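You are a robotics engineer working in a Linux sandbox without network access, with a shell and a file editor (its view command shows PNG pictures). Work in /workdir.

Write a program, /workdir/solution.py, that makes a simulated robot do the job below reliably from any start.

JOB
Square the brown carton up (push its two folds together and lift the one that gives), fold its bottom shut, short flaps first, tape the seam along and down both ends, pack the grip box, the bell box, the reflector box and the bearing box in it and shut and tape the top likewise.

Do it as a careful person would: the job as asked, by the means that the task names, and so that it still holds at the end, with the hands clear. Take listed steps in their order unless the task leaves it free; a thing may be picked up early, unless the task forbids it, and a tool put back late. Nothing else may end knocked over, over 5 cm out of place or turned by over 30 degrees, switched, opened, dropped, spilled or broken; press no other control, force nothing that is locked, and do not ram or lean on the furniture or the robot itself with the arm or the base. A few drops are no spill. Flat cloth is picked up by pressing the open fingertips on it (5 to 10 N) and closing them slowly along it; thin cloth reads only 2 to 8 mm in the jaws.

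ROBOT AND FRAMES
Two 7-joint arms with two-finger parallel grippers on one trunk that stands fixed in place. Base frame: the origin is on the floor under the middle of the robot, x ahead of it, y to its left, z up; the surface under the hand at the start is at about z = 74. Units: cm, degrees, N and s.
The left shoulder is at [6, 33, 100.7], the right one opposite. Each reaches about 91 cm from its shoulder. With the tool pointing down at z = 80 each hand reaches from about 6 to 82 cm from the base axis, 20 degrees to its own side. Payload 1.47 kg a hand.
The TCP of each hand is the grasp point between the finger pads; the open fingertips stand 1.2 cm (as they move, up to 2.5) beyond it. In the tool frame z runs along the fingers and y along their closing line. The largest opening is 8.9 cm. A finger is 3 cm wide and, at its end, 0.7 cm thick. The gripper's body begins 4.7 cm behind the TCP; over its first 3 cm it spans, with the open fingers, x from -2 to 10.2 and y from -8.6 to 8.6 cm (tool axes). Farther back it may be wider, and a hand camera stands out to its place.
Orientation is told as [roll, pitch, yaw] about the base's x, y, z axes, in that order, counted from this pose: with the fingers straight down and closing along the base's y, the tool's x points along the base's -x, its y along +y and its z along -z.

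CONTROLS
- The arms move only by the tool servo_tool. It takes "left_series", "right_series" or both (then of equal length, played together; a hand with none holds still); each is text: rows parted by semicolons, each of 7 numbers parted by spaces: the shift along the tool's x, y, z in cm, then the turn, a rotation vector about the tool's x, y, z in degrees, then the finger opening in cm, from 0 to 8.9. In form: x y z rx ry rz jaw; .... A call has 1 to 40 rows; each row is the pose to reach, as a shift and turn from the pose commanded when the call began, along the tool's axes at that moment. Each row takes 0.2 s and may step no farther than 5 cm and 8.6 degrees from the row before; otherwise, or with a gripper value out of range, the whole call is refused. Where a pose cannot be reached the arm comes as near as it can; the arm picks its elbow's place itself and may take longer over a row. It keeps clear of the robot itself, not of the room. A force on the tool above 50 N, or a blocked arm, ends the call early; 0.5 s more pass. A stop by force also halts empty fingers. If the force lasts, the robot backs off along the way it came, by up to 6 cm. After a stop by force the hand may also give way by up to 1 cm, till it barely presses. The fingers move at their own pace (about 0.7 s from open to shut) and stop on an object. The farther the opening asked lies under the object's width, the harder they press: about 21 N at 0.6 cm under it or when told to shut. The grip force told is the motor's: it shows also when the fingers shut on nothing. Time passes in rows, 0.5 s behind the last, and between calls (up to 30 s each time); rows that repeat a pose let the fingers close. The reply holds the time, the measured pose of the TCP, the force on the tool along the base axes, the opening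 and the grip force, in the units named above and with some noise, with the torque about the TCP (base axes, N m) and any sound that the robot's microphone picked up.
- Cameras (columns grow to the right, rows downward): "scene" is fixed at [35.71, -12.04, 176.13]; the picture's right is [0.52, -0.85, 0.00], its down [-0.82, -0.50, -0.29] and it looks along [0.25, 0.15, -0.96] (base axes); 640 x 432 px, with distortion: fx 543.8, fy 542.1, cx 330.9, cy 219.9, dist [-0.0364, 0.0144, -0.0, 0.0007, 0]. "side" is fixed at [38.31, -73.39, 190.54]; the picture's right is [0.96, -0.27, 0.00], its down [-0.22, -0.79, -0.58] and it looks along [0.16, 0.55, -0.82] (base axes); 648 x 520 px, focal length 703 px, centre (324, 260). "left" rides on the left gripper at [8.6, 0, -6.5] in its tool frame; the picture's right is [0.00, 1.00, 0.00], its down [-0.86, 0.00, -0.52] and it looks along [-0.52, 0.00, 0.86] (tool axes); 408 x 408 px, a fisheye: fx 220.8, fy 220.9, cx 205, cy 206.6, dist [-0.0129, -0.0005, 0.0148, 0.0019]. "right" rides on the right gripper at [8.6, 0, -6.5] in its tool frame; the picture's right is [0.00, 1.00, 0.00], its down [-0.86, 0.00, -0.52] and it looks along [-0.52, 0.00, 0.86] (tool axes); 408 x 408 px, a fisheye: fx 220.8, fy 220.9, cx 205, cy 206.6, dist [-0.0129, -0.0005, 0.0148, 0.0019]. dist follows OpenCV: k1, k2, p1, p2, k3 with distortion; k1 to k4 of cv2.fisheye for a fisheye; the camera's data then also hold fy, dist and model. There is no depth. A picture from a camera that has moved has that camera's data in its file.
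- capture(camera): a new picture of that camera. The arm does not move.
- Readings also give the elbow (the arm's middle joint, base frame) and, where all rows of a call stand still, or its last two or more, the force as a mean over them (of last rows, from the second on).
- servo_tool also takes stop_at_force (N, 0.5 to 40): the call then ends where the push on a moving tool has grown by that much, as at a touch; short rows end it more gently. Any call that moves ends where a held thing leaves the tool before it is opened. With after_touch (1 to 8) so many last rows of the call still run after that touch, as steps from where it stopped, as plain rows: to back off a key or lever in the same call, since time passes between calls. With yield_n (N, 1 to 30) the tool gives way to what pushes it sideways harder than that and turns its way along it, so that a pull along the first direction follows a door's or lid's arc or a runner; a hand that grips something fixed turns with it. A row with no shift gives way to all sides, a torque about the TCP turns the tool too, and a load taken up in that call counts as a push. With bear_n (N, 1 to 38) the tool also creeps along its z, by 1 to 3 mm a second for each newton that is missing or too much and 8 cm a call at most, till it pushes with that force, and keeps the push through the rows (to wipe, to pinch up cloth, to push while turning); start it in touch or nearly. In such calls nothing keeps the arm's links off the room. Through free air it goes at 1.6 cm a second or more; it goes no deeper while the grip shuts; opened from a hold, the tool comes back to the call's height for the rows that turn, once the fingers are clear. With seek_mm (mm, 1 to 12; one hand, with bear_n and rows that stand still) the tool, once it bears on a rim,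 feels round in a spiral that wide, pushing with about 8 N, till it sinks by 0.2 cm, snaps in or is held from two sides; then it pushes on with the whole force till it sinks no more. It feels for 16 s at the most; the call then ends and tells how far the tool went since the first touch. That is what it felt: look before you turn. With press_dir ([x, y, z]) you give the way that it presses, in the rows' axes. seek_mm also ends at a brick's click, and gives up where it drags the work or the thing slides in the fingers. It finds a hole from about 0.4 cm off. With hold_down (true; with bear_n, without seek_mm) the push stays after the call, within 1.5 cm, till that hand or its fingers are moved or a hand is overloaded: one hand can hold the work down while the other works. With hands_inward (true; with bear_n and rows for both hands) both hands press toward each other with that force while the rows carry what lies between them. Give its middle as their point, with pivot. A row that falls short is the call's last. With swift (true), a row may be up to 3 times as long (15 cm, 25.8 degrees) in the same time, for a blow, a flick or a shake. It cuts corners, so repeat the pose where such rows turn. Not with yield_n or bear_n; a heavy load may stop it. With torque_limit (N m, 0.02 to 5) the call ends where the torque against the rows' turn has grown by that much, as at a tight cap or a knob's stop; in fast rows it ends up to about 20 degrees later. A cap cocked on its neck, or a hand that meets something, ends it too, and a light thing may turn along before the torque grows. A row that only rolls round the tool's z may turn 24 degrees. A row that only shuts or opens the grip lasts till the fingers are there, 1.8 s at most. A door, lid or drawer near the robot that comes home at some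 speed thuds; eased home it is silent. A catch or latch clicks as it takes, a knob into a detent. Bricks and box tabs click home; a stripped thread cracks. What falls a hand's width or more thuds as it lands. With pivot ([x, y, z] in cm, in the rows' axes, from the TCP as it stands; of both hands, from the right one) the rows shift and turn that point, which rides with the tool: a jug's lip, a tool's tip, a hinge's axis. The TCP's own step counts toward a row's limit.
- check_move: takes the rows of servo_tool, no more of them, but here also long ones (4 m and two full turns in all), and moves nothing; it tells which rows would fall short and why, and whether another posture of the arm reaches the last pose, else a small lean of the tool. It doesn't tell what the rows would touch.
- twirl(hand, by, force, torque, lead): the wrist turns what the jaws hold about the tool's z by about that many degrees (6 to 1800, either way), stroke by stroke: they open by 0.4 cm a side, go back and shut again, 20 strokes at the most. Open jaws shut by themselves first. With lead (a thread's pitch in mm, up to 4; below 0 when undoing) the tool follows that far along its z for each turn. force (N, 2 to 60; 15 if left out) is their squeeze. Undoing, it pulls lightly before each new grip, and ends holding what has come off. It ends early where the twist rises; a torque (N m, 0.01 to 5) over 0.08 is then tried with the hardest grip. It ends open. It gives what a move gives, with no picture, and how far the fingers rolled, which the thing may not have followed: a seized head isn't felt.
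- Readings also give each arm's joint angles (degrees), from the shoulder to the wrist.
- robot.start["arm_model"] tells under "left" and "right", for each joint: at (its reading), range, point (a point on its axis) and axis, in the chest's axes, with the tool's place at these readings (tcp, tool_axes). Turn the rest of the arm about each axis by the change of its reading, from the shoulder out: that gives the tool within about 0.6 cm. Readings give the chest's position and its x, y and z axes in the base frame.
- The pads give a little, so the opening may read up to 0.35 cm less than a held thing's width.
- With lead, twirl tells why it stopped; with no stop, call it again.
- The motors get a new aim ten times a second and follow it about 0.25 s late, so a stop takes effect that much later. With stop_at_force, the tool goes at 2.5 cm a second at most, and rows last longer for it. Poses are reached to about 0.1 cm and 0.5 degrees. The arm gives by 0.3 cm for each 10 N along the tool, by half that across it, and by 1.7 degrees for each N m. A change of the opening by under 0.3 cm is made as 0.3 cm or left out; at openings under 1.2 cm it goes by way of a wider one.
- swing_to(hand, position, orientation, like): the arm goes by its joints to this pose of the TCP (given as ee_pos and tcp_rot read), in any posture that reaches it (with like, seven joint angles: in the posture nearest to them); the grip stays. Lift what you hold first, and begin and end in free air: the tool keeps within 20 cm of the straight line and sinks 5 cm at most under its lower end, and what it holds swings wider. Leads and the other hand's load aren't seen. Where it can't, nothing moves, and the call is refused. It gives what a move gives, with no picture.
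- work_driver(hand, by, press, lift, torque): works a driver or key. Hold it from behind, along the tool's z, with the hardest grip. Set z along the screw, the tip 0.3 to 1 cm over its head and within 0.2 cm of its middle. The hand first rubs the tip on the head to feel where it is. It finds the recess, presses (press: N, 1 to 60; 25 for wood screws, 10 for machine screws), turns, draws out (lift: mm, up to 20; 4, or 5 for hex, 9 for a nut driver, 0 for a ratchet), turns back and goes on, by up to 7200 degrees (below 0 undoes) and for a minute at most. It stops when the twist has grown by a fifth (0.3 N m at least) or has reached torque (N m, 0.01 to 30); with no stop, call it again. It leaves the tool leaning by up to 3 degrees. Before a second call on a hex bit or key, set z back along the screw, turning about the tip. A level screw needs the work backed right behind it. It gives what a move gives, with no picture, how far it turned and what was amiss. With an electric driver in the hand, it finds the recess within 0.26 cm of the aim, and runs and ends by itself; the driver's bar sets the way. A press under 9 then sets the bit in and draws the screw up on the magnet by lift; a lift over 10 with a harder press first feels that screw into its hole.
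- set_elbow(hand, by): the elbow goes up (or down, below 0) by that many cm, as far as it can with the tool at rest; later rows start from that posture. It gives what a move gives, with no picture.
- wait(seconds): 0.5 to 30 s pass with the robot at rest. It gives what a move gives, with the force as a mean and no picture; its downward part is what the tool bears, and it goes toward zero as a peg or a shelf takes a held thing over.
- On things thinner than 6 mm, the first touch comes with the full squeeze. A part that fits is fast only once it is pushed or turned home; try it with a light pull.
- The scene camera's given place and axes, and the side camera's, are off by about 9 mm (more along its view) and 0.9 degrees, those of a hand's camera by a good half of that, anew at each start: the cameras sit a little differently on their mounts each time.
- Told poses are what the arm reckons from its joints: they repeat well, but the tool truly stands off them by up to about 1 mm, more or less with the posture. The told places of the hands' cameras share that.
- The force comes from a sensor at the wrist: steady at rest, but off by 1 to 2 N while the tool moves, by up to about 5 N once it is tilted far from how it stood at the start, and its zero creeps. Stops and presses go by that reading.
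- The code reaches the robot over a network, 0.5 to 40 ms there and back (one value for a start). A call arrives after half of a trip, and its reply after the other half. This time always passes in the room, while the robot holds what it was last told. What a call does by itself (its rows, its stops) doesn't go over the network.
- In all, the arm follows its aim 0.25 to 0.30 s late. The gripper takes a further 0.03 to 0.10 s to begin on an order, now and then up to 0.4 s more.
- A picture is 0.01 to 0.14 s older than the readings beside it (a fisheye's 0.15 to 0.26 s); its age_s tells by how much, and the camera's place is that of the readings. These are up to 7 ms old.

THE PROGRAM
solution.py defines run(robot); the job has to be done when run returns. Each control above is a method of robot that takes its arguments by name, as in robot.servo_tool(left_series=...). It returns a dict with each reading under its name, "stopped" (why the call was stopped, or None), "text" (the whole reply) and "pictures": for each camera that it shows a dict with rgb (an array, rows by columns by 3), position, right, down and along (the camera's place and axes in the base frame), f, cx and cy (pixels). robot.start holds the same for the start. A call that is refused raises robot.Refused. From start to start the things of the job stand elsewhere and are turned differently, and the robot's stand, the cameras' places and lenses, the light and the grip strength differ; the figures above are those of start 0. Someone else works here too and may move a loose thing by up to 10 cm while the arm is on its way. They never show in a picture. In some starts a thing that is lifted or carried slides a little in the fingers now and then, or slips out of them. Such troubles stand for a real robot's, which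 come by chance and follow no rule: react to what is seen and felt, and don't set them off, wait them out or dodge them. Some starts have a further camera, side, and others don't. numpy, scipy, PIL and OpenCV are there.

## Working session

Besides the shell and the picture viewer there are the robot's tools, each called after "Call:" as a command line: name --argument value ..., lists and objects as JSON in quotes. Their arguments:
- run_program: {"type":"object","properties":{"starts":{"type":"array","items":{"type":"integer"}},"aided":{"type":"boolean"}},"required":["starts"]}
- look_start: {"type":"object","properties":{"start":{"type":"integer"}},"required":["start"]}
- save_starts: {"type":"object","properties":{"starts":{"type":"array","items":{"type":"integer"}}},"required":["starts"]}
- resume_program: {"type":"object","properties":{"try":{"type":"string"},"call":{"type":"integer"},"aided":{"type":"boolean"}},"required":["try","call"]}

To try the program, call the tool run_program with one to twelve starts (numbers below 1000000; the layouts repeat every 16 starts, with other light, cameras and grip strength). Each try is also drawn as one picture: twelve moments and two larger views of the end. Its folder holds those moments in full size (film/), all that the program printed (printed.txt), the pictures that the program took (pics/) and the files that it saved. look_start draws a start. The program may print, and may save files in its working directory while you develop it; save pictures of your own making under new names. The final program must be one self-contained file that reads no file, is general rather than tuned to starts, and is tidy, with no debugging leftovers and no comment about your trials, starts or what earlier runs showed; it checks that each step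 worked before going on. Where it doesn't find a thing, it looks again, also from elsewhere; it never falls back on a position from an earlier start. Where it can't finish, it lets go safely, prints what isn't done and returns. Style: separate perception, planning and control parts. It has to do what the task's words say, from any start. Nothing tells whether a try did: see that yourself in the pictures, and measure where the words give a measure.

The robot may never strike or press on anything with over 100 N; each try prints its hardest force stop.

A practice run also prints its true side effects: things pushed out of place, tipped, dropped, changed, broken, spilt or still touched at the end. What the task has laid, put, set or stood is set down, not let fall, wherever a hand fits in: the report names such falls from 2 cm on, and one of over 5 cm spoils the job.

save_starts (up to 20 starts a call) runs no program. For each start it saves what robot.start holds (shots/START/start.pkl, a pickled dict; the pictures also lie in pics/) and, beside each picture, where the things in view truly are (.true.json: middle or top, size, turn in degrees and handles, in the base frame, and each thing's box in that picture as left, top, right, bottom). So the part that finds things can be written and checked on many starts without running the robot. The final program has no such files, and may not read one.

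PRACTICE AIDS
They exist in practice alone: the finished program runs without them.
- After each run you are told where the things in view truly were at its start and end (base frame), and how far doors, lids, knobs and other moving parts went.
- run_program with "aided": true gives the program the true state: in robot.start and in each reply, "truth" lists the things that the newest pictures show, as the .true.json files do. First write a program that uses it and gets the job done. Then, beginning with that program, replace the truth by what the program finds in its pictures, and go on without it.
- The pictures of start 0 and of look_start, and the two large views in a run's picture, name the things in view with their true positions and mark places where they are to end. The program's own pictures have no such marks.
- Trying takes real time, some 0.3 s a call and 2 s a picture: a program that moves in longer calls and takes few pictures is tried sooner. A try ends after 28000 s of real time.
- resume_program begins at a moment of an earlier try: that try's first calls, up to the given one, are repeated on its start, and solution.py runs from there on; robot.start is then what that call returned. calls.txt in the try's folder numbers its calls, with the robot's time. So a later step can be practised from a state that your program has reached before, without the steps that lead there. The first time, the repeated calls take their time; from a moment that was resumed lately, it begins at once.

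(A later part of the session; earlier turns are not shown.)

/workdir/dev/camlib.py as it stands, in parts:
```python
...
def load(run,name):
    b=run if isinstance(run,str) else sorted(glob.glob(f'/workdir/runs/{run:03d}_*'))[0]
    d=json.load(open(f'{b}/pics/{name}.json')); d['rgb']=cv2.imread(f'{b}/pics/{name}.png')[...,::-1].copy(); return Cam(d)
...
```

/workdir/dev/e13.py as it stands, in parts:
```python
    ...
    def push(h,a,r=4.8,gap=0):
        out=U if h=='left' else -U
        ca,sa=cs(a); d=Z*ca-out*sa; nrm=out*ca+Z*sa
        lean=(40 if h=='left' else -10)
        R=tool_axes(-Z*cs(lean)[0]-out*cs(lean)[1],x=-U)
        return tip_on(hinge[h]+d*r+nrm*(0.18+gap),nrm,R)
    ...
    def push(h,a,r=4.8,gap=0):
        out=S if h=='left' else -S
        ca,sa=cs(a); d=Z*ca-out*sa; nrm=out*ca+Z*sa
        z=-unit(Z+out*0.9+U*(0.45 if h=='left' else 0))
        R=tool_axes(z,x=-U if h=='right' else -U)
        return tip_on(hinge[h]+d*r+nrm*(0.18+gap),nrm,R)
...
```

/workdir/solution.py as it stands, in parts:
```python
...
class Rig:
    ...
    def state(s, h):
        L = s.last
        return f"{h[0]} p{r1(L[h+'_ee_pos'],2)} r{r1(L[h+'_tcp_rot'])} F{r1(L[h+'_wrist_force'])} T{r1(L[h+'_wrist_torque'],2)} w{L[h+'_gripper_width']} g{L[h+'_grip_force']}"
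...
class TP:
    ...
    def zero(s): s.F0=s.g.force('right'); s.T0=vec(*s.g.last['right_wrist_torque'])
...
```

```bash
mkdir -p /workdir/dev/src; cd /workdir/dev/src; cat > a_geo.py <<'EOF'
"""Squares up a flat carton, tapes its bottom, packs four boxes in it and tapes its top.

Parts: geometry, perception, planning, control, and the job that strings them together.
Lengths are in cm, angles in degrees and forces in N; all places are in the base frame.
"""
import math
from collections import namedtuple

import cv2
import numpy as np
from scipy.spatial.transform import Rotation

# ======================================================================================
# Geometry
# ======================================================================================

X, Y, Z = np.eye(3)
HANDS = ('left', 'right')
SIDE = {'left': 1, 'right': -1}
TOOL_DOWN = np.diag([-1.0, 1.0, -1.0])

Pose = namedtuple('Pose', 'p R jaw')


class Failed(Exception):
    """A step did not work."""


def vec(*values):
    return np.array(values, float)


def unit(v):
    return np.asarray(v, float) / np.linalg.norm(v)


def level(v):
    return np.asarray(v, float) * [1, 1, 0]


def cos(angle):
    return math.cos(math.radians(angle))


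def sin(angle):
    return math.sin(math.radians(angle))


def heading(angle):
    return vec(cos(angle), sin(angle), 0)


def bearing(v):
    return math.degrees(math.atan2(v[1], v[0]))


def wrap(angle, period=360):
    return (angle + period / 2) % period - period / 2


def rot(axis, angle):
    return Rotation.from_rotvec(unit(axis) * math.radians(angle)).as_matrix()


def turn_between(start, end):
    """The rotation vector from one orientation to another, in the axes of the first."""
    return Rotation.from_matrix(start.T @ end).as_rotvec(degrees=True)


def turned(R, turn):
    return R @ Rotation.from_rotvec(turn, degrees=True).as_matrix()


def axes_from(z, x):
    """Right-handed axes with this z, and x as near to the given one as it can be."""
    z = unit(z)
    x = unit(x - z * (x @ z))
    return np.column_stack([x, np.cross(z, x), z])


def shifted(pose, shift):
    return pose._replace(p=pose.p + shift)


def steps(start, end, size):
    """Even steps from start (left out) to end, none larger than size."""
    return np.linspace(start, end, max(1, math.ceil(abs(end - start) / size)) + 1)[1:]


def between(start, poses, stride, twist):
    """Poses along straight lines through the given ones; a dict of lists, in step for all hands."""
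    rows = {hand: [] for hand in poses}
    for goals in zip(*poses.values()):
        ends = {hand: (rows[hand][-1] if rows[hand] else start[hand], goal) for hand, goal in zip(poses, goals)}
        count = max(math.ceil(max(1, np.linalg.norm(b.p - a.p) / stride, np.linalg.norm(turn_between(a.R, b.R)) / twist))
                    for a, b in ends.values())
        for hand, (a, b) in ends.items():
            turn = turn_between(a.R, b.R)
            rows[hand] += [Pose(a.p + k * (b.p - a.p), turned(a.R, k * turn), b.jaw)
                           for k in np.arange(1, count + 1) / count]
    return rows
EOF
cat > d_kin.py <<'EOF'


# ======================================================================================
# Planning: arm postures
# ======================================================================================

WRIST_BACK = 24.7
CAMERA_IN_TOOL = vec(8.6, 0, -6.5)
PARKED_WRIST = {'left': vec(36, 36, 130), 'right': vec(36, -42, 130)}


class ArmModel:
    """Kinematics of one arm, used to pick a posture that lasts through a whole path."""

    REST = np.radians([0, 25, 0, 105, 0, 70, 0])

    def __init__(self, model, chest, chest_axes):
        frame = np.array(chest_axes, float).T
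        self.zero = np.radians(model['at'])
        self.low, self.high = np.radians(model['range']).T
        self.points = np.array(model['point']) @ frame.T + chest
        self.axes = np.array([unit(frame @ a) for a in model['axis']])
        self.tcp = frame @ model['tcp'] + chest
        u, _, v = np.linalg.svd(frame @ np.array(model['tool_axes']).T)
        self.tool = u @ v
        self.skew = np.array([np.cross(np.eye(3), a) for a in self.axes])

    def stretch(self, pose):
        """How far the wrist is from the shoulder in this pose."""
        return np.linalg.norm(pose.p - WRIST_BACK * pose.R[:, 2] - self.points[0])

    def forward(self, q):
        """Tool place, tool axes, joint points and joint axes for each row of joint angles."""
        turn = np.tile(np.eye(3), (len(q), 1, 1))
        shift = np.zeros((len(q), 3))
        points, axes = [], []
        for i in range(7):
            points.append(turn @ self.points[i] + shift)
            axes.append(turn @ self.axes[i])
            d = (q[:, i] - self.zero[i])[:, None, None]
            turn = turn @ (np.eye(3) + np.sin(d) * self.skew[i] + (1 - np.cos(d)) * (self.skew[i] @ self.skew[i]))
            shift = points[-1] - turn @ self.points[i]
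        return turn @ self.tcp + shift, turn @ self.tool, np.stack(points, 1), np.stack(axes, 1)

    def solve(self, q, pose, rounds, settle):
        """Moves each row of joint angles toward the pose; gives the rows and what they miss by."""
        for step in range(rounds + 1):
            tcp, tool, points, axes = self.forward(q)
            turn = Rotation.from_matrix(pose.R @ tool.transpose(0, 2, 1)).as_rotvec()
            miss = np.hstack([(pose.p - tcp) / 30, turn])
            if step == rounds:
                return q, 30 * np.linalg.norm(miss, axis=1)
            jac = np.concatenate([np.cross(axes, tcp[:, None] - points) / 30, axes], 2).transpose(0, 2, 1)
            inverse = jac.transpose(0, 2, 1) @ np.linalg.inv(jac @ jac.transpose(0, 2, 1) + 1e-3 * np.eye(6))
            wish = np.zeros_like(q)
            if step < rounds - 4:
                wish[:, :3] = settle * (self.REST[:3] - q[:, :3]) * [0.3, 0.3, 1]
            dq = wish + (inverse @ (miss - (jac @ wish[..., None])[..., 0])[..., None])[..., 0]
            dq *= np.minimum(1, 0.35 / (np.abs(dq).max(1, keepdims=True) + 1e-9))
            q = np.clip(q + dq, self.low, self.high)

    def posture(self, poses, now):
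        """The joint angles for the first pose from which all poses are followed best."""
        seeds = np.array([self.REST + np.radians([0, 0, 0, 0, a, b, c])
                          for a in (-120, -60, 0, 60, 120) for b in (0, -100) for c in (-120, 0, 120)])
        first, worst = self.solve(seeds, poses[0], 40, 0.3)
        q, room = first, np.full(len(first), np.pi)
        for pose in poses:
            q, miss = self.solve(q, pose, 7, 0.1)
            worst = np.maximum(worst, miss)
            room = np.minimum(room, np.delete(np.minimum(q - self.low, self.high - q), 3, 1).min(1))
        cost = 50 * np.maximum(worst - 0.1, 0) + 20 * np.maximum(0.45 - room, 0)
        cost += np.abs(first - self.REST) @ [0.6, 0.6, 0.8, 0, 0.3, 0.1, 0.05]
        cost += np.abs(first - np.radians(now)) @ [0, 0, 0, 0, 0.2, 0.1, 0.1]
        self.debug = (np.degrees(first[cost.argmin()]).round(), np.degrees(q[cost.argmin()]).round(), round(worst[cost.argmin()], 2), round(np.degrees(room[cost.argmin()])), cost.min())  #DEV
        return np.degrees(first[cost.argmin()])


def parked(hand, pose):
    """The pose with the same orientation in free air above the hand's own side."""
    return pose._replace(p=PARKED_WRIST[hand] + WRIST_BACK * pose.R[:, 2])


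def view_pose(eye, target, up, jaw=8.8):
    """The pose that puts the hand's camera at eye, with the target clear of the fingers in its picture."""
    R = axes_from(target - eye, up) @ rot(Y, 13)
    return Pose(eye - R @ CAMERA_IN_TOOL, R, jaw)
EOF
cat > f_rig.py <<'EOF'


# ======================================================================================
# Control: moving the arms
# ======================================================================================

class Arms:
    """Moves the two hands through poses given in the base frame and keeps their latest readings."""

    def __init__(self, robot):
        self.robot = robot
        self.state = start = robot.start
        self.model = {hand: ArmModel(start['arm_model'][hand], vec(*start['chest position']), start['chest axes'])
                      for hand in HANDS}
        self.aim = {hand: self.pose(hand) for hand in HANDS}
        self.sounds = []

    def pose(self, hand):
        R = Rotation.from_euler('xyz', self.state[hand + '_tcp_rot'], degrees=True).as_matrix() @ TOOL_DOWN
        return Pose(vec(*self.state[hand + '_ee_pos']), R, min(8.8, max(0.0, self.width(hand))))

    def width(self, hand):
        return self.state[hand + '_gripper_width']

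    def force(self, hand):
        return vec(*self.state[hand + '_wrist_force'])

    def torque(self, hand):
        return vec(*self.state[hand + '_wrist_torque'])

    def _take(self, reply):
        self.state = reply
        for line in reply['text'].splitlines():
            if line.startswith('heard:'):
                self.sounds += [word.strip() for word in line[len('heard:'):].split(',')]

    def _call(self, rows, options):
        """One servo_tool call; a hand without rows is told to keep its aim, and so its push."""
        count = max(map(len, rows.values()))
        series = {}
        for hand, start in self.aim.items():
            numbers = [(*(start.R.T @ (row.p - start.p)), *turn_between(start.R, row.R), row.jaw)
                       for row in rows.get(hand, [start] * count)]
            series[hand + '_series'] = '; '.join(' '.join(f'{v:.4f}' for v in row) for row in numbers)
        self._take(self.robot.servo_tool(**series, **options))
        short = [line for line in self.state['text'].splitlines() if 'out of reach' in line]
        why = self.state['stopped'] or (short[0] if short else None)
        for hand, path in rows.items():
            self.aim[hand] = self.pose(hand)._replace(jaw=path[-1].jaw) if why else path[-1]
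        return why

    def move(self, stride=3.0, twist=7.0, rest=0, touch=None, **poses):
        """Moves each named hand in straight lines through its poses, then rests for some rows.

        With touch, it stops where the push has grown by so many newtons and returns True.
        """
        poses = {hand: [path] if isinstance(path, Pose) else list(path) for hand, path in poses.items()}
        rows = between(self.aim, poses, stride, twist)
        rows = {hand: path + path[-1:] * rest for hand, path in rows.items()}
        for first in range(0, len(next(iter(rows.values()))), 40):
            why = self._call({hand: path[first:first + 40] for hand, path in rows.items()},
                             {'stop_at_force': touch} if touch else {})
            if why and touch and 'as much as was asked' in why:
                return True
            if why:
                raise Failed(why)
        return False

    def grip(self, **jaws):
        self.move(rest=3, **{hand: self.aim[hand]._replace(jaw=jaw) for hand, jaw in jaws.items()})

    def wait(self, seconds):
        """Lets time pass; both hands keep their push."""
        for rows in np.diff(np.r_[0, steps(0, seconds / 0.2, 40)]):
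            self.move(rest=max(1, int(rows) - 1), **self.aim)

    def park(self, *hands, rise=0.0):
        self.move(4.5, 8, **{hand: [shifted(self.aim[hand], rise * Z), parked(hand, self.aim[hand])]
                             for hand in hands})

    def prepare(self, hand, path):
        """Turns a parked hand to the path's first orientation, in a posture that lasts through the path."""
        first = parked(hand, path[0])
        poses = between({hand: first}, {hand: [first] + list(path)}, 8, 20)[hand]
        joints = self.model[hand].posture(poses, self.state[hand + '_joint angles'])
        if self.model[hand].debug[-1] > 7: print('POSTURE', hand, self.model[hand].debug)  #DEV
        angles = Rotation.from_matrix(first.R @ TOOL_DOWN.T).as_euler('xyz', degrees=True)
        try:
            self._take(self.robot.swing_to(hand=hand, position=first.p.round(3).tolist(),
                                           orientation=angles.round(3).tolist(), like=joints.round(1).tolist()))
        except self.robot.Refused as refusal:
            print('SWING REFUSED', refusal)  #DEV
            self.move(4.5, 8, **{hand: first})
        else:
            reached = first if not self.state['stopped'] else self.pose(hand)
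            self.aim[hand] = reached._replace(jaw=self.aim[hand].jaw)
        if abs(self.aim[hand].jaw - first.jaw) > 0.01:
            self.grip(**{hand: first.jaw})
EOF
cat > s1.py <<'EOF'
import pickle
def run(robot):
    arms=Arms(robot); out=[]
    def shot(h,tag):
        r=robot.capture(camera=h); out.append((tag,h,r['pictures'][h],arms.pose(h.replace('scene','left').replace('side','left'))[:],r.get('truth')))
    arms.park('left','right')
    P={'left':view_pose(vec(56,10,120),vec(62,8,74),X),'right':view_pose(vec(56,-36,120),vec(62,-36,74),X)}
    for h in HANDS: arms.prepare(h,[P[h]])
    shot('scene','s')
    arms.move(rest=1,**P)
    for h in HANDS: shot(h,'over')
    T={t['name']:t for o in out for t in o[4]}
    c=vec(*T['brown carton left wall']['pivot']); c=(c+vec(*T['brown carton right wall']['pivot']))/2
    u=unit(level(vec(*T['brown carton left wall']['pivot'])-vec(*T['brown carton back wall']['pivot'])))
    c=(vec(*T['brown carton left wall']['pivot'])+vec(*T['brown carton back wall']['pivot']))/2; c[2]=74
    for h in HANDS:
        o='left' if h=='right' else 'right'
        arms.park(o)
        toward=unit(level(c-arms.model[h].points[0])); back=np.clip(np.linalg.norm(level(c-arms.model[h].points[0]))-56,0,30)
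        V=[view_pose(c-toward*(back+b)+s*np.cross(Z,toward)+Z*z,c,rot(Z,a)@toward) for a,b,s,z in ((-65,6,8,30),(0,0,0,26),(65,10,-8,38))]
        for v in V:
            arms.move(4.5,8,rest=1,**{h:v}); shot(h,'cal')
    for o in out:
        o[2]['rgb']=np.asarray(o[2]['rgb'])
    pickle.dump((out,{k:v for k,v in robot.start.items() if k!='pictures'}),open('survey.pkl','wb'))
EOF
cat > ../mk2.sh <<'EOF'
#!/bin/bash
cd /workdir/dev/src; cat "$@" > /workdir/solution.py; python -m py_compile /workdir/solution.py && echo ok
EOF
chmod +x ../mk2.sh; ../mk2.sh a_geo.py d_kin.py f_rig.py s1.py
```

```text
ok
```

Call:
run_program --starts '[7]' --aided true

```text
start 7: the program crashed; ended at 12 s after 7 calls; force stops 0; side effects: none; picture: runs/029_start7/film.png
truly, at the start (base frame, cm): grip box middle [72.8, 12.0, 75.9], turned -77.0 degrees; brown carton inside top [67.2, -20.0, 81.3], turned -124.0 degrees; bell box middle [60.2, 9.1, 76.4], turned -77.0 degrees; reflector box middle [62.3, 0.0, 75.7], turned -77.0 degrees; bearing box middle [74.5, 2.9, 75.9], turned -77.0 degrees; brown carton back bottom flap middle [55.8, -29.2, 75.1], turned to 0.0 degrees (shut 90.0, open 0.0); brown carton right bottom flap middle [54.5, -32.0, 74.4], turned to -0.0 degrees (shut 90.0, open 0.0); brown carton front bottom flap middle [63.7, -17.7, 74.2], turned to 0.0 degrees (shut 90.0, open 0.0); brown carton left bottom flap middle [65.7, -15.4, 74.8], turned to 0.0 degrees (shut 90.0, open 0.0); brown carton back wall middle [62.8, -34.0, 75.1], turned to 178.0 degrees (shut 90.0, open 0.0); brown carton right wall middle [61.1, -36.5, 74.4], turned to 2.0 degrees (shut 90.0, open 0.0); black spares tray middle [68.5, 6.4, 74.7], turned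 -77.0 degrees; brown carton left wall middle [72.3, -19.9, 74.8], turned to 2.0 degrees (shut 90.0, open 0.0); brown carton back top flap middle [69.7, -38.7, 75.1], turned to 0.0 degrees (shut 90.0, open 0.0)
truly, at the end (base frame, cm): grip box middle [72.8, 12.0, 75.9], turned -77.0 degrees; brown carton inside top [67.2, -20.0, 81.3], turned -124.0 degrees; bell box middle [60.2, 9.1, 76.4], turned -77.0 degrees; reflector box middle [62.3, 0.0, 75.7], turned -77.0 degrees; bearing box middle [74.5, 2.9, 75.9], turned -77.0 degrees; brown carton back bottom flap middle [55.8, -29.2, 75.1], turned to 0.0 degrees (shut 90.0, open 0.0); brown carton right bottom flap middle [54.5, -32.0, 74.4], turned to -0.0 degrees (shut 90.0, open 0.0); brown carton back wall middle [62.8, -34.0, 75.1], turned to 178.0 degrees (shut 90.0, open 0.0); brown carton right wall middle [61.1, -36.5, 74.4], turned to 2.0 degrees (shut 90.0, open 0.0); brown carton right top flap middle [67.7, -41.0, 74.4], turned to -0.0 degrees (shut 90.0, open 0.0); brown carton back top flap middle [69.7, -38.7, 75.1], turned to 0.0 degrees (shut 90.0, open 0.0); black spares tray middle [68.5, 6.4, 74.7], turned -77.0 degrees; brown carton front bottom flap middle [63.7, -17.7, 74.2], turned to 0.0 degrees (shut 90.0, open 0.0); brown carton left bottom flap middle [65.7, -15.4, 74.8], turned to 0.0 degrees (shut 90.0, open 0.0)
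truly, parts that move: brown carton back bottom flap turns from 90 (shut) to 0 (open) degrees: 0 at the start, 0 to 0 on the way, 0 at the end; brown carton right bottom flap turns from 90 (shut) to 0 (open) degrees: -0 at the start, -0 to -0 on the way, -0 at the end; brown carton front bottom flap turns from 90 (shut) to 0 (open) degrees: 0 at the start, 0 to 0 on the way, 0 at the end; brown carton left bottom flap turns from 90 (shut) to 0 (open) degrees: 0 at the start, 0 to 0 on the way, 0 at the end; brown carton back wall turns from 90 (shut) to 0 (open) degrees: 178 at the start, 178 to 178 on the way, 178 at the end; brown carton right wall turns from 90 (shut) to 0 (open) degrees: 2 at the start, 2 to 2 on the way, 2 at the end; brown carton left wall turns from 90 (shut) to 0 (open) degrees: 2 at the start, 2 to 2 on the way, 2 at the end; brown carton back top flap turns from 90 (shut) to 0 (open) degrees: 0 at the start, 0 to 0 on the way, 0 at the end
Traceback (most recent call last):
  File "solution.py", line 299, in run
    c=vec(*T['brown carton left wall']['pivot']); c=(c+vec(*T['brown carton right wall']['pivot']))/2
           ~^^^^^^^^^^^^^^^^^^^^^^^^^^
KeyError: 'brown carton left wall'
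```

```bash
cd /workdir/dev; python mont.py 029 all 0:3 3 1
```

```text
['000_left.png', '000_right.png', '000_scene.png'] (432, 1920, 3)
```

View /tmp/m.png

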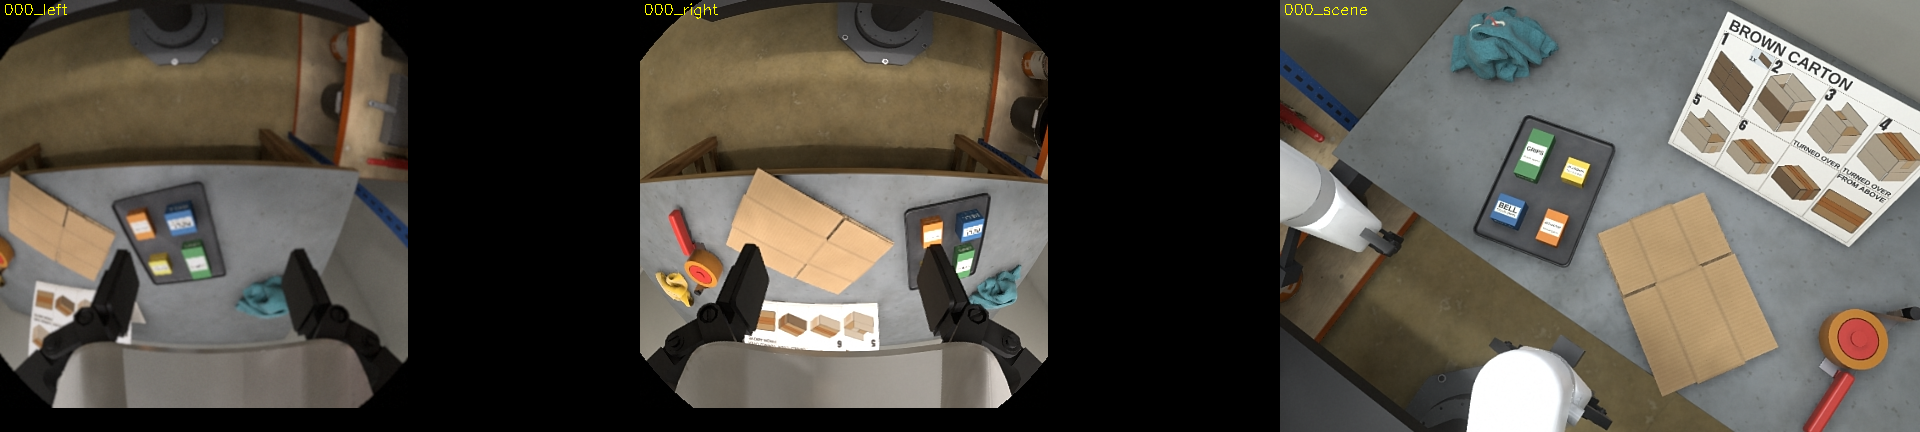

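```bash
cd /workdir/dev/src; python - <<'EOF'
s=open('s1.py').read()
a=s.index("    T={t['name']"); b=s.index("    for h in HANDS:\n        o=")
s=s[:a]+"""    T={t['name']:t for o in [robot.start['truth']]+[o[4] for o in out] for t in o}
    i=T['brown carton inside']; u=heading(i['yaw']+180); v=np.cross(u,Z)
    c=vec(*i['top'])+4.3*v-7*u; c[2]=74
"""+s[b:]
s=s.replace("    pickle.dump(","    print(c)\n    pickle.dump(")
open('s1.py','w').write(s)
EOF
../mk2.sh a_geo.py d_kin.py f_rig.py s1.py; python - <<'EOF'
import json,glob
for s in range(16):
    T={}
    for f in glob.glob(f'/workdir/shots/{s}/pics/*.true.json'):
        d=json.load(open(f)); d=d.get('things',d) if isinstance(d,dict) else d
        for t in d: T[t['name']]=t
    print(s,'brown carton inside' in T,end='; ')
EOF
```

```text
ok
0 True; 1 True; 2 True; 3 True; 4 True; 5 True; 6 True; 7 True; 8 True; 9 True; 10 True; 11 True; 12 True; 13 True; 14 True; 15 True; 
```

Call:
run_program --starts '[7]' --aided true

```text
start 7: the program ran to its end; ended at 35 s after 21 calls; force stops 0; side effects: none; picture: runs/030_start7/film.png
truly, at the start (base frame, cm): grip box middle [72.8, 12.0, 75.9], turned -77.0 degrees; brown carton inside top [67.2, -20.0, 81.3], turned -124.0 degrees; bell box middle [60.2, 9.1, 76.4], turned -77.0 degrees; reflector box middle [62.3, 0.0, 75.7], turned -77.0 degrees; bearing box middle [74.5, 2.9, 75.9], turned -77.0 degrees; brown carton back bottom flap middle [55.8, -29.2, 75.1], turned to 0.0 degrees (shut 90.0, open 0.0); brown carton right bottom flap middle [54.5, -32.0, 74.4], turned to -0.0 degrees (shut 90.0, open 0.0); brown carton front bottom flap middle [63.7, -17.7, 74.2], turned to 0.0 degrees (shut 90.0, open 0.0); brown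 carton left bottom flap middle [65.7, -15.4, 74.8], turned to 0.0 degrees (shut 90.0, open 0.0); brown carton back wall middle [62.8, -34.0, 75.1], turned to 178.0 degrees (shut 90.0, open 0.0); brown carton right wall middle [61.1, -36.5, 74.4], turned to 2.0 degrees (shut 90.0, open 0.0); black spares tray middle [68.5, 6.4, 74.7], turned -77.0 degrees; brown carton left wall middle [72.3, -19.9, 74.8], turned to 2.0 degrees (shut 90.0, open 0.0); brown carton back top flap middle [69.7, -38.7, 75.1], turned to 0.0 degrees (shut 90.0, open 0.0)
truly, at the end (base frame, cm): grip box middle [72.8, 12.0, 75.9], turned -77.0 degrees; brown carton inside top [67.2, -20.0, 81.3], turned -124.0 degrees; bell box middle [60.2, 9.1, 76.4], turned -77.0 degrees; reflector box middle [62.3, 0.0, 75.7], turned -77.0 degrees; bearing box middle [74.5, 2.9, 75.9], turned -77.0 degrees; brown carton right wall middle [61.1, -36.5, 74.4], turned to 2.0 degrees (shut 90.0, open 0.0); brown carton right bottom flap middle [54.5, -32.0, 74.4], turned to -0.0 degrees (shut 90.0, open 0.0); brown carton back wall middle [62.8, -34.0, 75.1], turned to 178.0 degrees (shut 90.0, open 0.0); brown carton back bottom flap middle [55.8, -29.2, 75.1], turned to 0.0 degrees (shut 90.0, open 0.0); brown carton right top flap middle [67.7, -41.0, 74.4], turned to -0.0 degrees (shut 90.0, open 0.0); brown carton back top flap middle [69.7, -38.7, 75.1], turned to 0.0 degrees (shut 90.0, open 0.0); red tape gun middle [72.0, -59.8, 76.9], turned -4.0 degrees; brown carton front bottom flap middle [63.7, -17.7, 74.2], turned to 0.0 degrees (shut 90.0, open 0.0); brown carton front top flap middle [77.6, -27.1, 74.2], turned to 0.0 degrees (shut 90.0, open 0.0); brown carton left wall middle [72.3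, -19.9, 74.8], turned to 2.0 degrees (shut 90.0, open 0.0); brown carton left bottom flap middle [65.7, -15.4, 74.8], turned to 0.0 degrees (shut 90.0, open 0.0)
truly, parts that move: brown carton back bottom flap turns from 90 (shut) to 0 (open) degrees: 0 at the start, 0 to 0 on the way, 0 at the end; brown carton right bottom flap turns from 90 (shut) to 0 (open) degrees: -0 at the start, -0 to -0 on the way, -0 at the end; brown carton front bottom flap turns from 90 (shut) to 0 (open) degrees: 0 at the start, 0 to 0 on the way, 0 at the end; brown carton left bottom flap turns from 90 (shut) to 0 (open) degrees: 0 at the start, 0 to 0 on the way, 0 at the end; brown carton back wall turns from 90 (shut) to 0 (open) degrees: 178 at the start, 178 to 178 on the way, 178 at the end; brown carton right wall turns from 90 (shut) to 0 (open) degrees: 2 at the start, 2 to 2 on the way, 2 at the end; brown carton left wall turns from 90 (shut) to 0 (open) degrees: 2 at the start, 2 to 2 on the way, 2 at the end; brown carton back top flap turns from 90 (shut) to 0 (open) degrees: 0 at the start, 0 to 0 on the way, 0 at the end
[ 66.85051124 -28.20779249  74.        ]
```

```bash
cd /workdir/dev; ls ../runs/030_start7 ../runs/030_start7/pics | head -50; python mont.py 030 left,right 2:10 4 1
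```

```text
../runs/030_start7:
calls.txt
film
film.png
pics
printed.txt
solution.py
survey.pkl

../runs/030_start7/pics:
000_left.json
000_left.png
000_right.json
000_right.png
000_scene.json
000_scene.png
000_side.json
000_side.png
005_scene.json
005_scene.png
007_left.json
007_left.png
008_right.json
008_right.png
012_left.json
012_left.png
014_left.json
014_left.png
017_left.json
017_left.png
021_right.json
021_right.png
023_right.json
023_right.png
026_right.json
026_right.png
['007_left.png', '008_right.png', '012_left.png', '014_left.png', '017_left.png', '021_right.png', '023_right.png', '026_right.png'] (816, 1632, 3)
```

View /tmp/m.png

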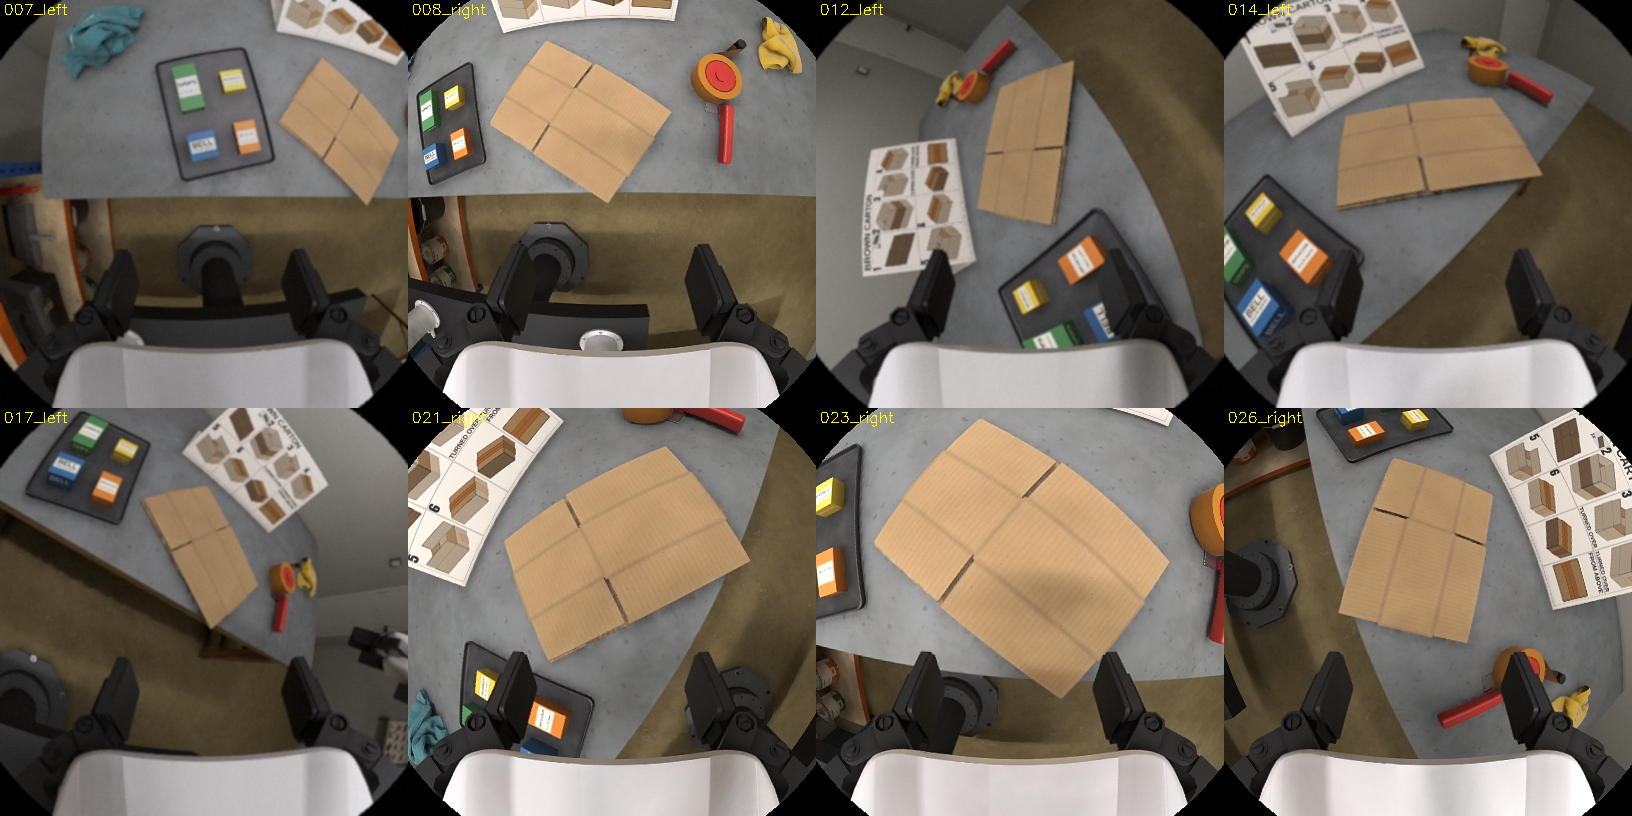

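Call:
run_program --starts '[5,10,4,8]' --aided true

```text
start 5: the program ran to its end; ended at 37 s after 21 calls; force stops 0; side effects: none; picture: runs/031_start5/film.png
truly, at the start (base frame, cm): brown carton middle [63.3, -6.3, 74.2], turned -83.0 degrees; grip box middle [65.0, 25.3, 75.9], turned -108.0 degrees; brown carton inside top [59.1, -6.7, 81.3], turned -83.0 degrees; bell box middle [52.6, 29.4, 76.4], turned -108.0 degrees; reflector box middle [49.7, 20.6, 75.7], turned -108.0 degrees; bearing box middle [61.6, 16.7, 75.9], turned -108.0 degrees; black spares tray middle [58.3, 22.8, 74.7], turned -108.0 degrees; brown carton back bottom flap middle [56.6, -21.1, 75.1], turned to 0.0 degrees (shut 90.0, open 0.0); brown carton front bottom flap middle [55.0, -7.2, 74.2], turned to 0.0 degrees (shut 90.0, open 0.0); brown carton left bottom flap middle [55.0, -4.2, 74.8], turned to 0.0 degrees (shut 90.0, open 0.0); brown carton back wall middle [64.9, -20.1, 75.1], turned to 178.0 degrees (shut 90.0, open 0.0); brown carton left wall middle [62.9, -3.3, 74.8], turned to 2.0 degrees (shut 90.0, open 0.0); red tape gun middle [59.6, -38.9, 76.9], turned 22.0 degrees; brown carton back top flap middle [73.3, -19.2, 75.1], turned to 0.0 degrees (shut 90.0, open 0.0); brown carton left top flap middle [70.9, -2.3, 74.8], turned to 0.0 degrees (shut 90.0, open 0.0); brown carton front top flap middle [71.6, -5.3, 74.2], turned to 0.0 degrees (shut 90.0, open 0.0)
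truly, at the end (base frame, cm): brown carton middle [63.3, -6.3, 74.2], turned -83.0 degrees; grip box middle [65.0, 25.3, 75.9], turned -108.0 degrees; brown carton inside top [59.1, -6.7, 81.3], turned -83.0 degrees; bell box middle [52.6, 29.4, 76.4], turned -108.0 degrees; reflector box middle [49.7, 20.6, 75.7], turned -108.0 degrees; bearing box middle [61.6, 16.7, 75.9], turned -108.0 degrees; red tape gun middle [59.6, -38.9, 76.9], turned 22.0 degrees; brown carton back bottom flap middle [56.6, -21.1, 75.1], turned to 0.0 degrees (shut 90.0, open 0.0); brown carton back wall middle [64.9, -20.1, 75.1], turned to 178.0 degrees (shut 90.0, open 0.0); brown carton back top flap middle [73.3, -19.2, 75.1], turned to 0.0 degrees (shut 90.0, open 0.0); brown carton front bottom flap middle [55.0, -7.2, 74.2], turned to 0.0 degrees (shut 90.0, open 0.0); brown carton left bottom flap middle [55.0, -4.2, 74.8], turned to 0.0 degrees (shut 90.0, open 0.0); brown carton left wall middle [62.9, -3.3, 74.8], turned to 2.0 degrees (shut 90.0, open 0.0); black spares tray middle [58.3, 22.8, 74.7], turned -108.0 degrees; brown carton front top flap middle [71.6, -5.3, 74.2], turned to 0.0 degrees (shut 90.0, open 0.0); brown carton left top flap middle [70.9, -2.3, 74.8], turned to 0.0 degrees (shut 90.0, open 0.0)
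truly, parts that move: brown carton back bottom flap turns from 90 (shut) to 0 (open) degrees: 0 at the start, 0 to 0 on the way, 0 at the end; brown carton front bottom flap turns from 90 (shut) to 0 (open) degrees: 0 at the start, 0 to 0 on the way, 0 at the end; brown carton left bottom flap turns from 90 (shut) to 0 (open) degrees: 0 at the start, 0 to 0 on the way, 0 at the end; brown carton back wall turns from 90 (shut) to 0 (open) degrees: 178 at the start, 178 to 178 on the way, 178 at the end; brown carton left wall turns from 90 (shut) to 0 (open) degrees: 2 at the start, 2 to 2 on the way, 2 at the end; brown carton back top flap turns from 90 (shut) to 0 (open) degrees: 0 at the start, 0 to 0 on the way, 0 at the end; brown carton left top flap turns from 90 (shut) to 0 (open) degrees: 0 at the start, 0 to 0 on the way, 0 at the end; brown carton front top flap turns from 90 (shut) to 0 (open) degrees: 0 at the start, 0 to 0 on the way, 0 at the end
[ 64.22103386 -13.12378488  74.        ]

start 10: the program ran to its end; ended at 34 s after 21 calls; force stops 0; side effects: none; picture: runs/031_start10/film.png
truly, at the start (base frame, cm): brown carton middle [58.9, -14.4, 74.2], turned -64.0 degrees; grip box middle [58.7, 8.0, 75.9], turned 95.0 degrees; brown carton inside top [55.1, -16.3, 81.3], turned -64.0 degrees; bell box middle [71.7, 9.1, 76.4], turned 95.0 degrees; reflector box middle [70.9, 18.4, 75.7], turned 95.0 degrees; bearing box middle [58.4, 17.3, 75.9], turned 95.0 degrees; brown carton left bottom flap middle [50.4, -15.3, 74.8], turned to 0.0 degrees (shut 90.0, open 0.0); brown carton front bottom flap middle [51.4, -18.2, 74.2], turned to 0.0 degrees (shut 90.0, open 0.0); black spares tray middle [63.8, 13.0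, 74.7], turned 95.0 degrees; brown carton left wall middle [57.5, -11.7, 74.8], turned to 2.0 degrees (shut 90.0, open 0.0); brown carton back bottom flap middle [57.6, -30.7, 75.1], turned to 0.0 degrees (shut 90.0, open 0.0); brown carton back wall middle [65.1, -27.0, 75.1], turned to 178.0 degrees (shut 90.0, open 0.0); brown carton left top flap middle [64.7, -8.2, 74.8], turned to 0.0 degrees (shut 90.0, open 0.0); brown carton front top flap middle [66.4, -10.7, 74.2], turned to 0.0 degrees (shut 90.0, open 0.0); brown carton back top flap middle [72.6, -23.3, 75.1], turned to 0.0 degrees (shut 90.0, open 0.0)
truly, at the end (base frame, cm): brown carton middle [58.9, -14.4, 74.2], turned -64.0 degrees; grip box middle [58.7, 8.0, 75.9], turned 95.0 degrees; brown carton inside top [55.1, -16.3, 81.3], turned -64.0 degrees; bell box middle [71.7, 9.1, 76.4], turned 95.0 degrees; reflector box middle [70.9, 18.4, 75.7], turned 95.0 degrees; bearing box middle [58.4, 17.3, 75.9], turned 95.0 degrees; brown carton back bottom flap middle [57.6, -30.7, 75.1], turned to 0.0 degrees (shut 90.0, open 0.0); brown carton back wall middle [65.1, -27.0, 75.1], turned to 178.0 degrees (shut 90.0, open 0.0); brown carton front bottom flap middle [51.4, -18.2, 74.2], turned to 0.0 degrees (shut 90.0, open 0.0); brown carton left bottom flap middle [50.4, -15.3, 74.8], turned to 0.0 degrees (shut 90.0, open 0.0); red tape gun middle [62.1, -56.7, 76.9], turned -7.0 degrees; brown carton back top flap middle [72.6, -23.3, 75.1], turned to 0.0 degrees (shut 90.0, open 0.0); brown carton left wall middle [57.5, -11.7, 74.8], turned to 2.0 degrees (shut 90.0, open 0.0); brown carton front top flap middle [66.4, -10.7, 74.2], turned to 0.0 degrees (shut 90.0, open 0.0); brown carton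 left top flap middle [64.7, -8.2, 74.8], turned to 0.0 degrees (shut 90.0, open 0.0); carton leaflet middle [90.3, -21.7, 87.3], turned -89.0 degrees
truly, parts that move: brown carton left bottom flap turns from 90 (shut) to 0 (open) degrees: 0 at the start, 0 to 0 on the way, 0 at the end; brown carton front bottom flap turns from 90 (shut) to 0 (open) degrees: 0 at the start, 0 to 0 on the way, 0 at the end; brown carton left wall turns from 90 (shut) to 0 (open) degrees: 2 at the start, 2 to 2 on the way, 2 at the end; brown carton back bottom flap turns from 90 (shut) to 0 (open) degrees: 0 at the start, 0 to 0 on the way, 0 at the end; brown carton back wall turns from 90 (shut) to 0 (open) degrees: 178 at the start, 178 to 178 on the way, 178 at the end; brown carton left top flap turns from 90 (shut) to 0 (open) degrees: 0 at the start, 0 to 0 on the way, 0 at the end; brown carton front top flap turns from 90 (shut) to 0 (open) degrees: 0 at the start, 0 to 0 on the way, 0 at the end; brown carton back top flap turns from 90 (shut) to 0 (open) degrees: 0 at the start, 0 to 0 on the way, 0 at the end
[ 62.03341243 -20.70656239  74.        ]

start 4: the program ran to its end; ended at 35 s after 21 calls; force stops 0; side effects: none; picture: runs/031_start4/film.png
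truly, at the start (base frame, cm): brown carton middle [66.0, -17.8, 74.2], turned -87.0 degrees; grip box middle [76.4, 18.4, 75.9], turned -83.0 degrees; brown carton inside top [61.8, -18.0, 81.3], turned -87.0 degrees; bell box middle [63.4, 16.9, 76.4], turned -83.0 degrees; reflector box middle [64.5, 7.7, 75.7], turned -83.0 degrees; bearing box middle [76.9, 9.1, 75.9], turned -83.0 degrees; black spares tray middle [71.4, 13.3, 74.7], turned -83.0 degrees; brown carton left bottom flap middle [57.9, -15.2, 74.8], turned to 0.0 degrees (shut 90.0, open 0.0); brown carton front bottom flap middle [57.7, -18.2, 74.2], turned to 0.0 degrees (shut 90.0, open 0.0); teal painting t-shirt middle [90.1, 38.7, 77.1], its own corners (two of the hem, then the upper outer ends) [[86.7, 37.4, 74.7], [89.4, 37.1, 74.1], [95.9, 30.2, 74.1], [87.3, 48.9, 74.1]], the middle of its top edge [94.5, 40.5, 74.2], 21% lying open; brown carton back bottom flap middle [58.4, -32.2, 75.1], turned to 0.0 degrees (shut 90.0, open 0.0); brown carton right bottom flap middle [58.9, -35.2, 74.4], turned to -0.0 degrees (shut 90.0, open 0.0); brown carton left wall middle [65.9, -14.8, 74.8], turned to 2.0 degrees (shut 90.0, open 0.0); brown carton back wall middle [66.7, -31.8, 75.1], turned to 178.0 degrees (shut 90.0, open 0.0); brown carton right wall middle [66.9, -34.8, 74.4], turned to 2.0 degrees (shut 90.0, open 0.0); brown carton left top flap middle [73.9, -14.4, 74.8], turned to 0.0 degrees (shut 90.0, open 0.0)
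truly, at the end (base frame, cm): grip box middle [76.4, 18.4, 75.9], turned -83.0 degrees; brown carton inside top [61.8, -18.0, 81.3], turned -87.0 degrees; bell box middle [63.4, 16.9, 76.4], turned -83.0 degrees; reflector box middle [64.5, 7.7, 75.7], turned -83.0 degrees; bearing box middle [76.9, 9.1, 75.9], turned -83.0 degrees; brown carton back bottom flap middle [58.4, -32.2, 75.1], turned to 0.0 degrees (shut 90.0, open 0.0); brown carton right bottom flap middle [58.9, -35.2, 74.4], turned to -0.0 degrees (shut 90.0, open 0.0); brown carton back wall middle [66.7, -31.8, 75.1], turned to 178.0 degrees (shut 90.0, open 0.0); brown carton right wall middle [66.9, -34.8, 74.4], turned to 2.0 degrees (shut 90.0, open 0.0); brown carton right top flap middle [74.9, -34.4, 74.4], turned to -0.0 degrees (shut 90.0, open 0.0); brown carton front bottom flap middle [57.7, -18.2, 74.2], turned to 0.0 degrees (shut 90.0, open 0.0); brown carton back top flap middle [75.1, -31.3, 75.1], turned to 0.0 degrees (shut 90.0, open 0.0); brown carton left bottom flap middle [57.9, -15.2, 74.8], turned to 0.0 degrees (shut 90.0, open 0.0); red tape gun middle [74.3, -54.6, 76.9], turned -9.0 degrees; brown carton left wall middle [65.9, -14.8, 74.8], turned to 2.0 degrees (shut 90.0, open 0.0); brown carton front top flap middle [74.4, -17.4, 74.2], turned to 0.0 degrees (shut 90.0, open 0.0)
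truly, parts that move: brown carton left bottom flap turns from 90 (shut) to 0 (open) degrees: 0 at the start, 0 to 0 on the way, 0 at the end; brown carton front bottom flap turns from 90 (shut) to 0 (open) degrees: 0 at the start, 0 to 0 on the way, 0 at the end; brown carton back bottom flap turns from 90 (shut) to 0 (open) degrees: 0 at the start, 0 to 0 on the way, 0 at the end; brown carton right bottom flap turns from 90 (shut) to 0 (open) degrees: -0 at the start, -0 to -0 on the way, -0 at the end; brown carton left wall turns from 90 (shut) to 0 (open) degrees: 2 at the start, 2 to 2 on the way, 2 at the end; brown carton back wall turns from 90 (shut) to 0 (open) degrees: 178 at the start, 178 to 178 on the way, 178 at the end; brown carton right wall turns from 90 (shut) to 0 (open) degrees: 2 at the start, 2 to 2 on the way, 2 at the end; brown carton left top flap turns from 90 (shut) to 0 (open) degrees: 0 at the start, 0 to 0 on the way, 0 at the end
[ 66.46045869 -24.76536213  74.        ]

start 8: the program ran to its end; ended at 37 s after 21 calls; force stops 0; side effects: none; picture: runs/031_start8/film.png
truly, at the start (base frame, cm): brown carton middle [67.4, -6.3, 74.2], turned -117.0 degrees; grip box middle [67.0, 30.7, 75.9], turned -94.0 degrees; brown carton inside top [63.7, -4.3, 81.3], turned -117.0 degrees; bell box middle [54.1, 31.5, 76.4], turned -94.0 degrees; reflector box middle [53.5, 22.2, 75.7], turned -94.0 degrees; bearing box middle [65.9, 21.4, 75.9], turned -94.0 degrees; brown carton back bottom flap middle [53.5, -14.8, 75.1], turned to 0.0 degrees (shut 90.0, open 0.0); brown carton right bottom flap middle [52.5, -17.7, 74.4], turned to -0.0 degrees (shut 90.0, open 0.0); black spares tray middle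 [61.3, 26.5, 74.7], turned -94.0 degrees; brown carton back wall middle [61.0, -18.7, 75.1], turned to 178.0 degrees (shut 90.0, open 0.0); brown carton front bottom flap middle [60.0, -2.4, 74.2], turned to 0.0 degrees (shut 90.0, open 0.0); brown carton left bottom flap middle [61.7, 0.1, 74.8], turned to 0.0 degrees (shut 90.0, open 0.0); brown carton back top flap middle [68.4, -22.5, 75.1], turned to 0.0 degrees (shut 90.0, open 0.0); brown carton left wall middle [68.8, -3.6, 74.8], turned to 2.0 degrees (shut 90.0, open 0.0); brown carton front top flap middle [74.9, -10.1, 74.2], turned to 0.0 degrees (shut 90.0, open 0.0); brown carton left top flap middle [75.9, -7.2, 74.8], turned to 0.0 degrees (shut 90.0, open 0.0)
truly, at the end (base frame, cm): brown carton middle [67.4, -6.3, 74.2], turned -117.0 degrees; grip box middle [67.0, 30.7, 75.9], turned -94.0 degrees; brown carton inside top [63.7, -4.3, 81.3], turned -117.0 degrees; bell box middle [54.1, 31.5, 76.4], turned -94.0 degrees; reflector box middle [53.5, 22.2, 75.7], turned -94.0 degrees; bearing box middle [65.9, 21.4, 75.9], turned -94.0 degrees; brown carton back wall middle [61.0, -18.7, 75.1], turned to 178.0 degrees (shut 90.0, open 0.0); brown carton back bottom flap middle [53.5, -14.8, 75.1], turned to 0.0 degrees (shut 90.0, open 0.0); brown carton back top flap middle [68.4, -22.5, 75.1], turned to 0.0 degrees (shut 90.0, open 0.0); red tape gun middle [64.9, -47.3, 76.9], turned -13.0 degrees; brown carton front bottom flap middle [60.0, -2.4, 74.2], turned to 0.0 degrees (shut 90.0, open 0.0); brown carton front top flap middle [74.9, -10.1, 74.2], turned to 0.0 degrees (shut 90.0, open 0.0); black spares tray middle [61.3, 26.5, 74.7], turned -94.0 degrees; brown carton left wall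 middle [68.8, -3.6, 74.8], turned to 2.0 degrees (shut 90.0, open 0.0); brown carton left bottom flap middle [61.7, 0.1, 74.8], turned to 0.0 degrees (shut 90.0, open 0.0); brown carton left top flap middle [75.9, -7.2, 74.8], turned to 0.0 degrees (shut 90.0, open 0.0)
truly, parts that move: brown carton back bottom flap turns from 90 (shut) to 0 (open) degrees: 0 at the start, 0 to 0 on the way, 0 at the end; brown carton right bottom flap turns from 90 (shut) to 0 (open) degrees: -0 at the start, -0 to -0 on the way, -0 at the end; brown carton back wall turns from 90 (shut) to 0 (open) degrees: 178 at the start, 178 to 178 on the way, 178 at the end; brown carton front bottom flap turns from 90 (shut) to 0 (open) degrees: 0 at the start, 0 to 0 on the way, 0 at the end; brown carton left bottom flap turns from 90 (shut) to 0 (open) degrees: 0 at the start, 0 to 0 on the way, 0 at the end; brown carton back top flap turns from 90 (shut) to 0 (open) degrees: 0 at the start, 0 to 0 on the way, 0 at the end; brown carton left wall turns from 90 (shut) to 0 (open) degrees: 2 at the start, 2 to 2 on the way, 2 at the end; brown carton front top flap turns from 90 (shut) to 0 (open) degrees: 0 at the start, 0 to 0 on the way, 0 at the end
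[ 64.35339456 -12.48920482  74.        ]
```

```bash
cd /workdir/dev
python - <<'EOF'
import pickle,numpy as np
out,st=pickle.load(open('/workdir/runs/031_start4/survey.pkl','rb'))
T={t['name']:t for o in out for t in o[4]}
for n in ('brown carton left wall','brown carton left bottom flap','brown carton front bottom flap','grip box','black spares tray'): print({k:v for k,v in T[n].items() if k!='box'})
print({k:v for k,v in out[1][2].items() if k!='rgb'})
import cv2; print(cv2.__version__)
EOF
python - <<'EOF'
import pickle,numpy as np,cv2,glob
ims=[]
for f in sorted(glob.glob('/workdir/runs/031_*/survey.pkl')):
    out,st=pickle.load(open(f,'rb'))
    ims.append(np.vstack([o[2]['rgb'][:250] for o in (out[1],out[2],out[7])]))
cv2.imwrite('/tmp/m.png',np.hstack(ims)[...,::-1])
EOF
```

```text
{'name': 'brown carton left wall', 'centre': [65.9, -14.8, 74.8], 'moves': 'turns', 'axis': [-1.0, -0.05, 0.0], 'pivot': [66.2, -21.8, 74.9], 'now': 2.0, 'shut_open': [90.0, 0.0]}
{'name': 'brown carton left bottom flap', 'centre': [57.9, -15.2, 74.8], 'handles': [[55.3, -17.6, 74.9]], 'moves': 'turns', 'axis': [0.05, -1.0, 0.03], 'pivot': [61.5, -15.0, 74.8], 'now': 0.0, 'shut_open': [90.0, 0.0]}
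{'name': 'brown carton front bottom flap', 'centre': [57.7, -18.2, 74.2], 'handles': [[54.8, -15.1, 74.2]], 'moves': 'turns', 'axis': [-0.05, 1.0, 0.0], 'pivot': [61.2, -18.0, 74.2], 'now': 0.0, 'shut_open': [90.0, 0.0]}
{'name': 'grip box', 'centre': [76.4, 18.4, 75.9], 'size': [4.8, 10.4, 3.0], 'yaw': -83.0, 'tilt': 0, 'foot_top_z': [74.4, 77.4]}
{'name': 'black spares tray', 'centre': [71.4, 13.3, 74.7], 'size': [21.0, 28.0, 1.4], 'yaw': -83.0, 'tilt': 0, 'foot_top_z': [74.0, 75.4]}
{'position': array([ 56.05,  10.04, 119.9 ]), 'right': array([ 0.0032, -0.9992,  0.0411]), 'down': array([-0.9816,  0.0047,  0.1908]), 'along': array([-0.1909, -0.0409, -0.9808]), 'f': 220.8, 'cx': 205.0, 'cy': 206.6, 'fy': 220.9, 'dist': array([-0.0129, -0.0005,  0.0148,  0.0019]), 'model': 'fisheye', 'age_s': 0.209}
4.12.0
```

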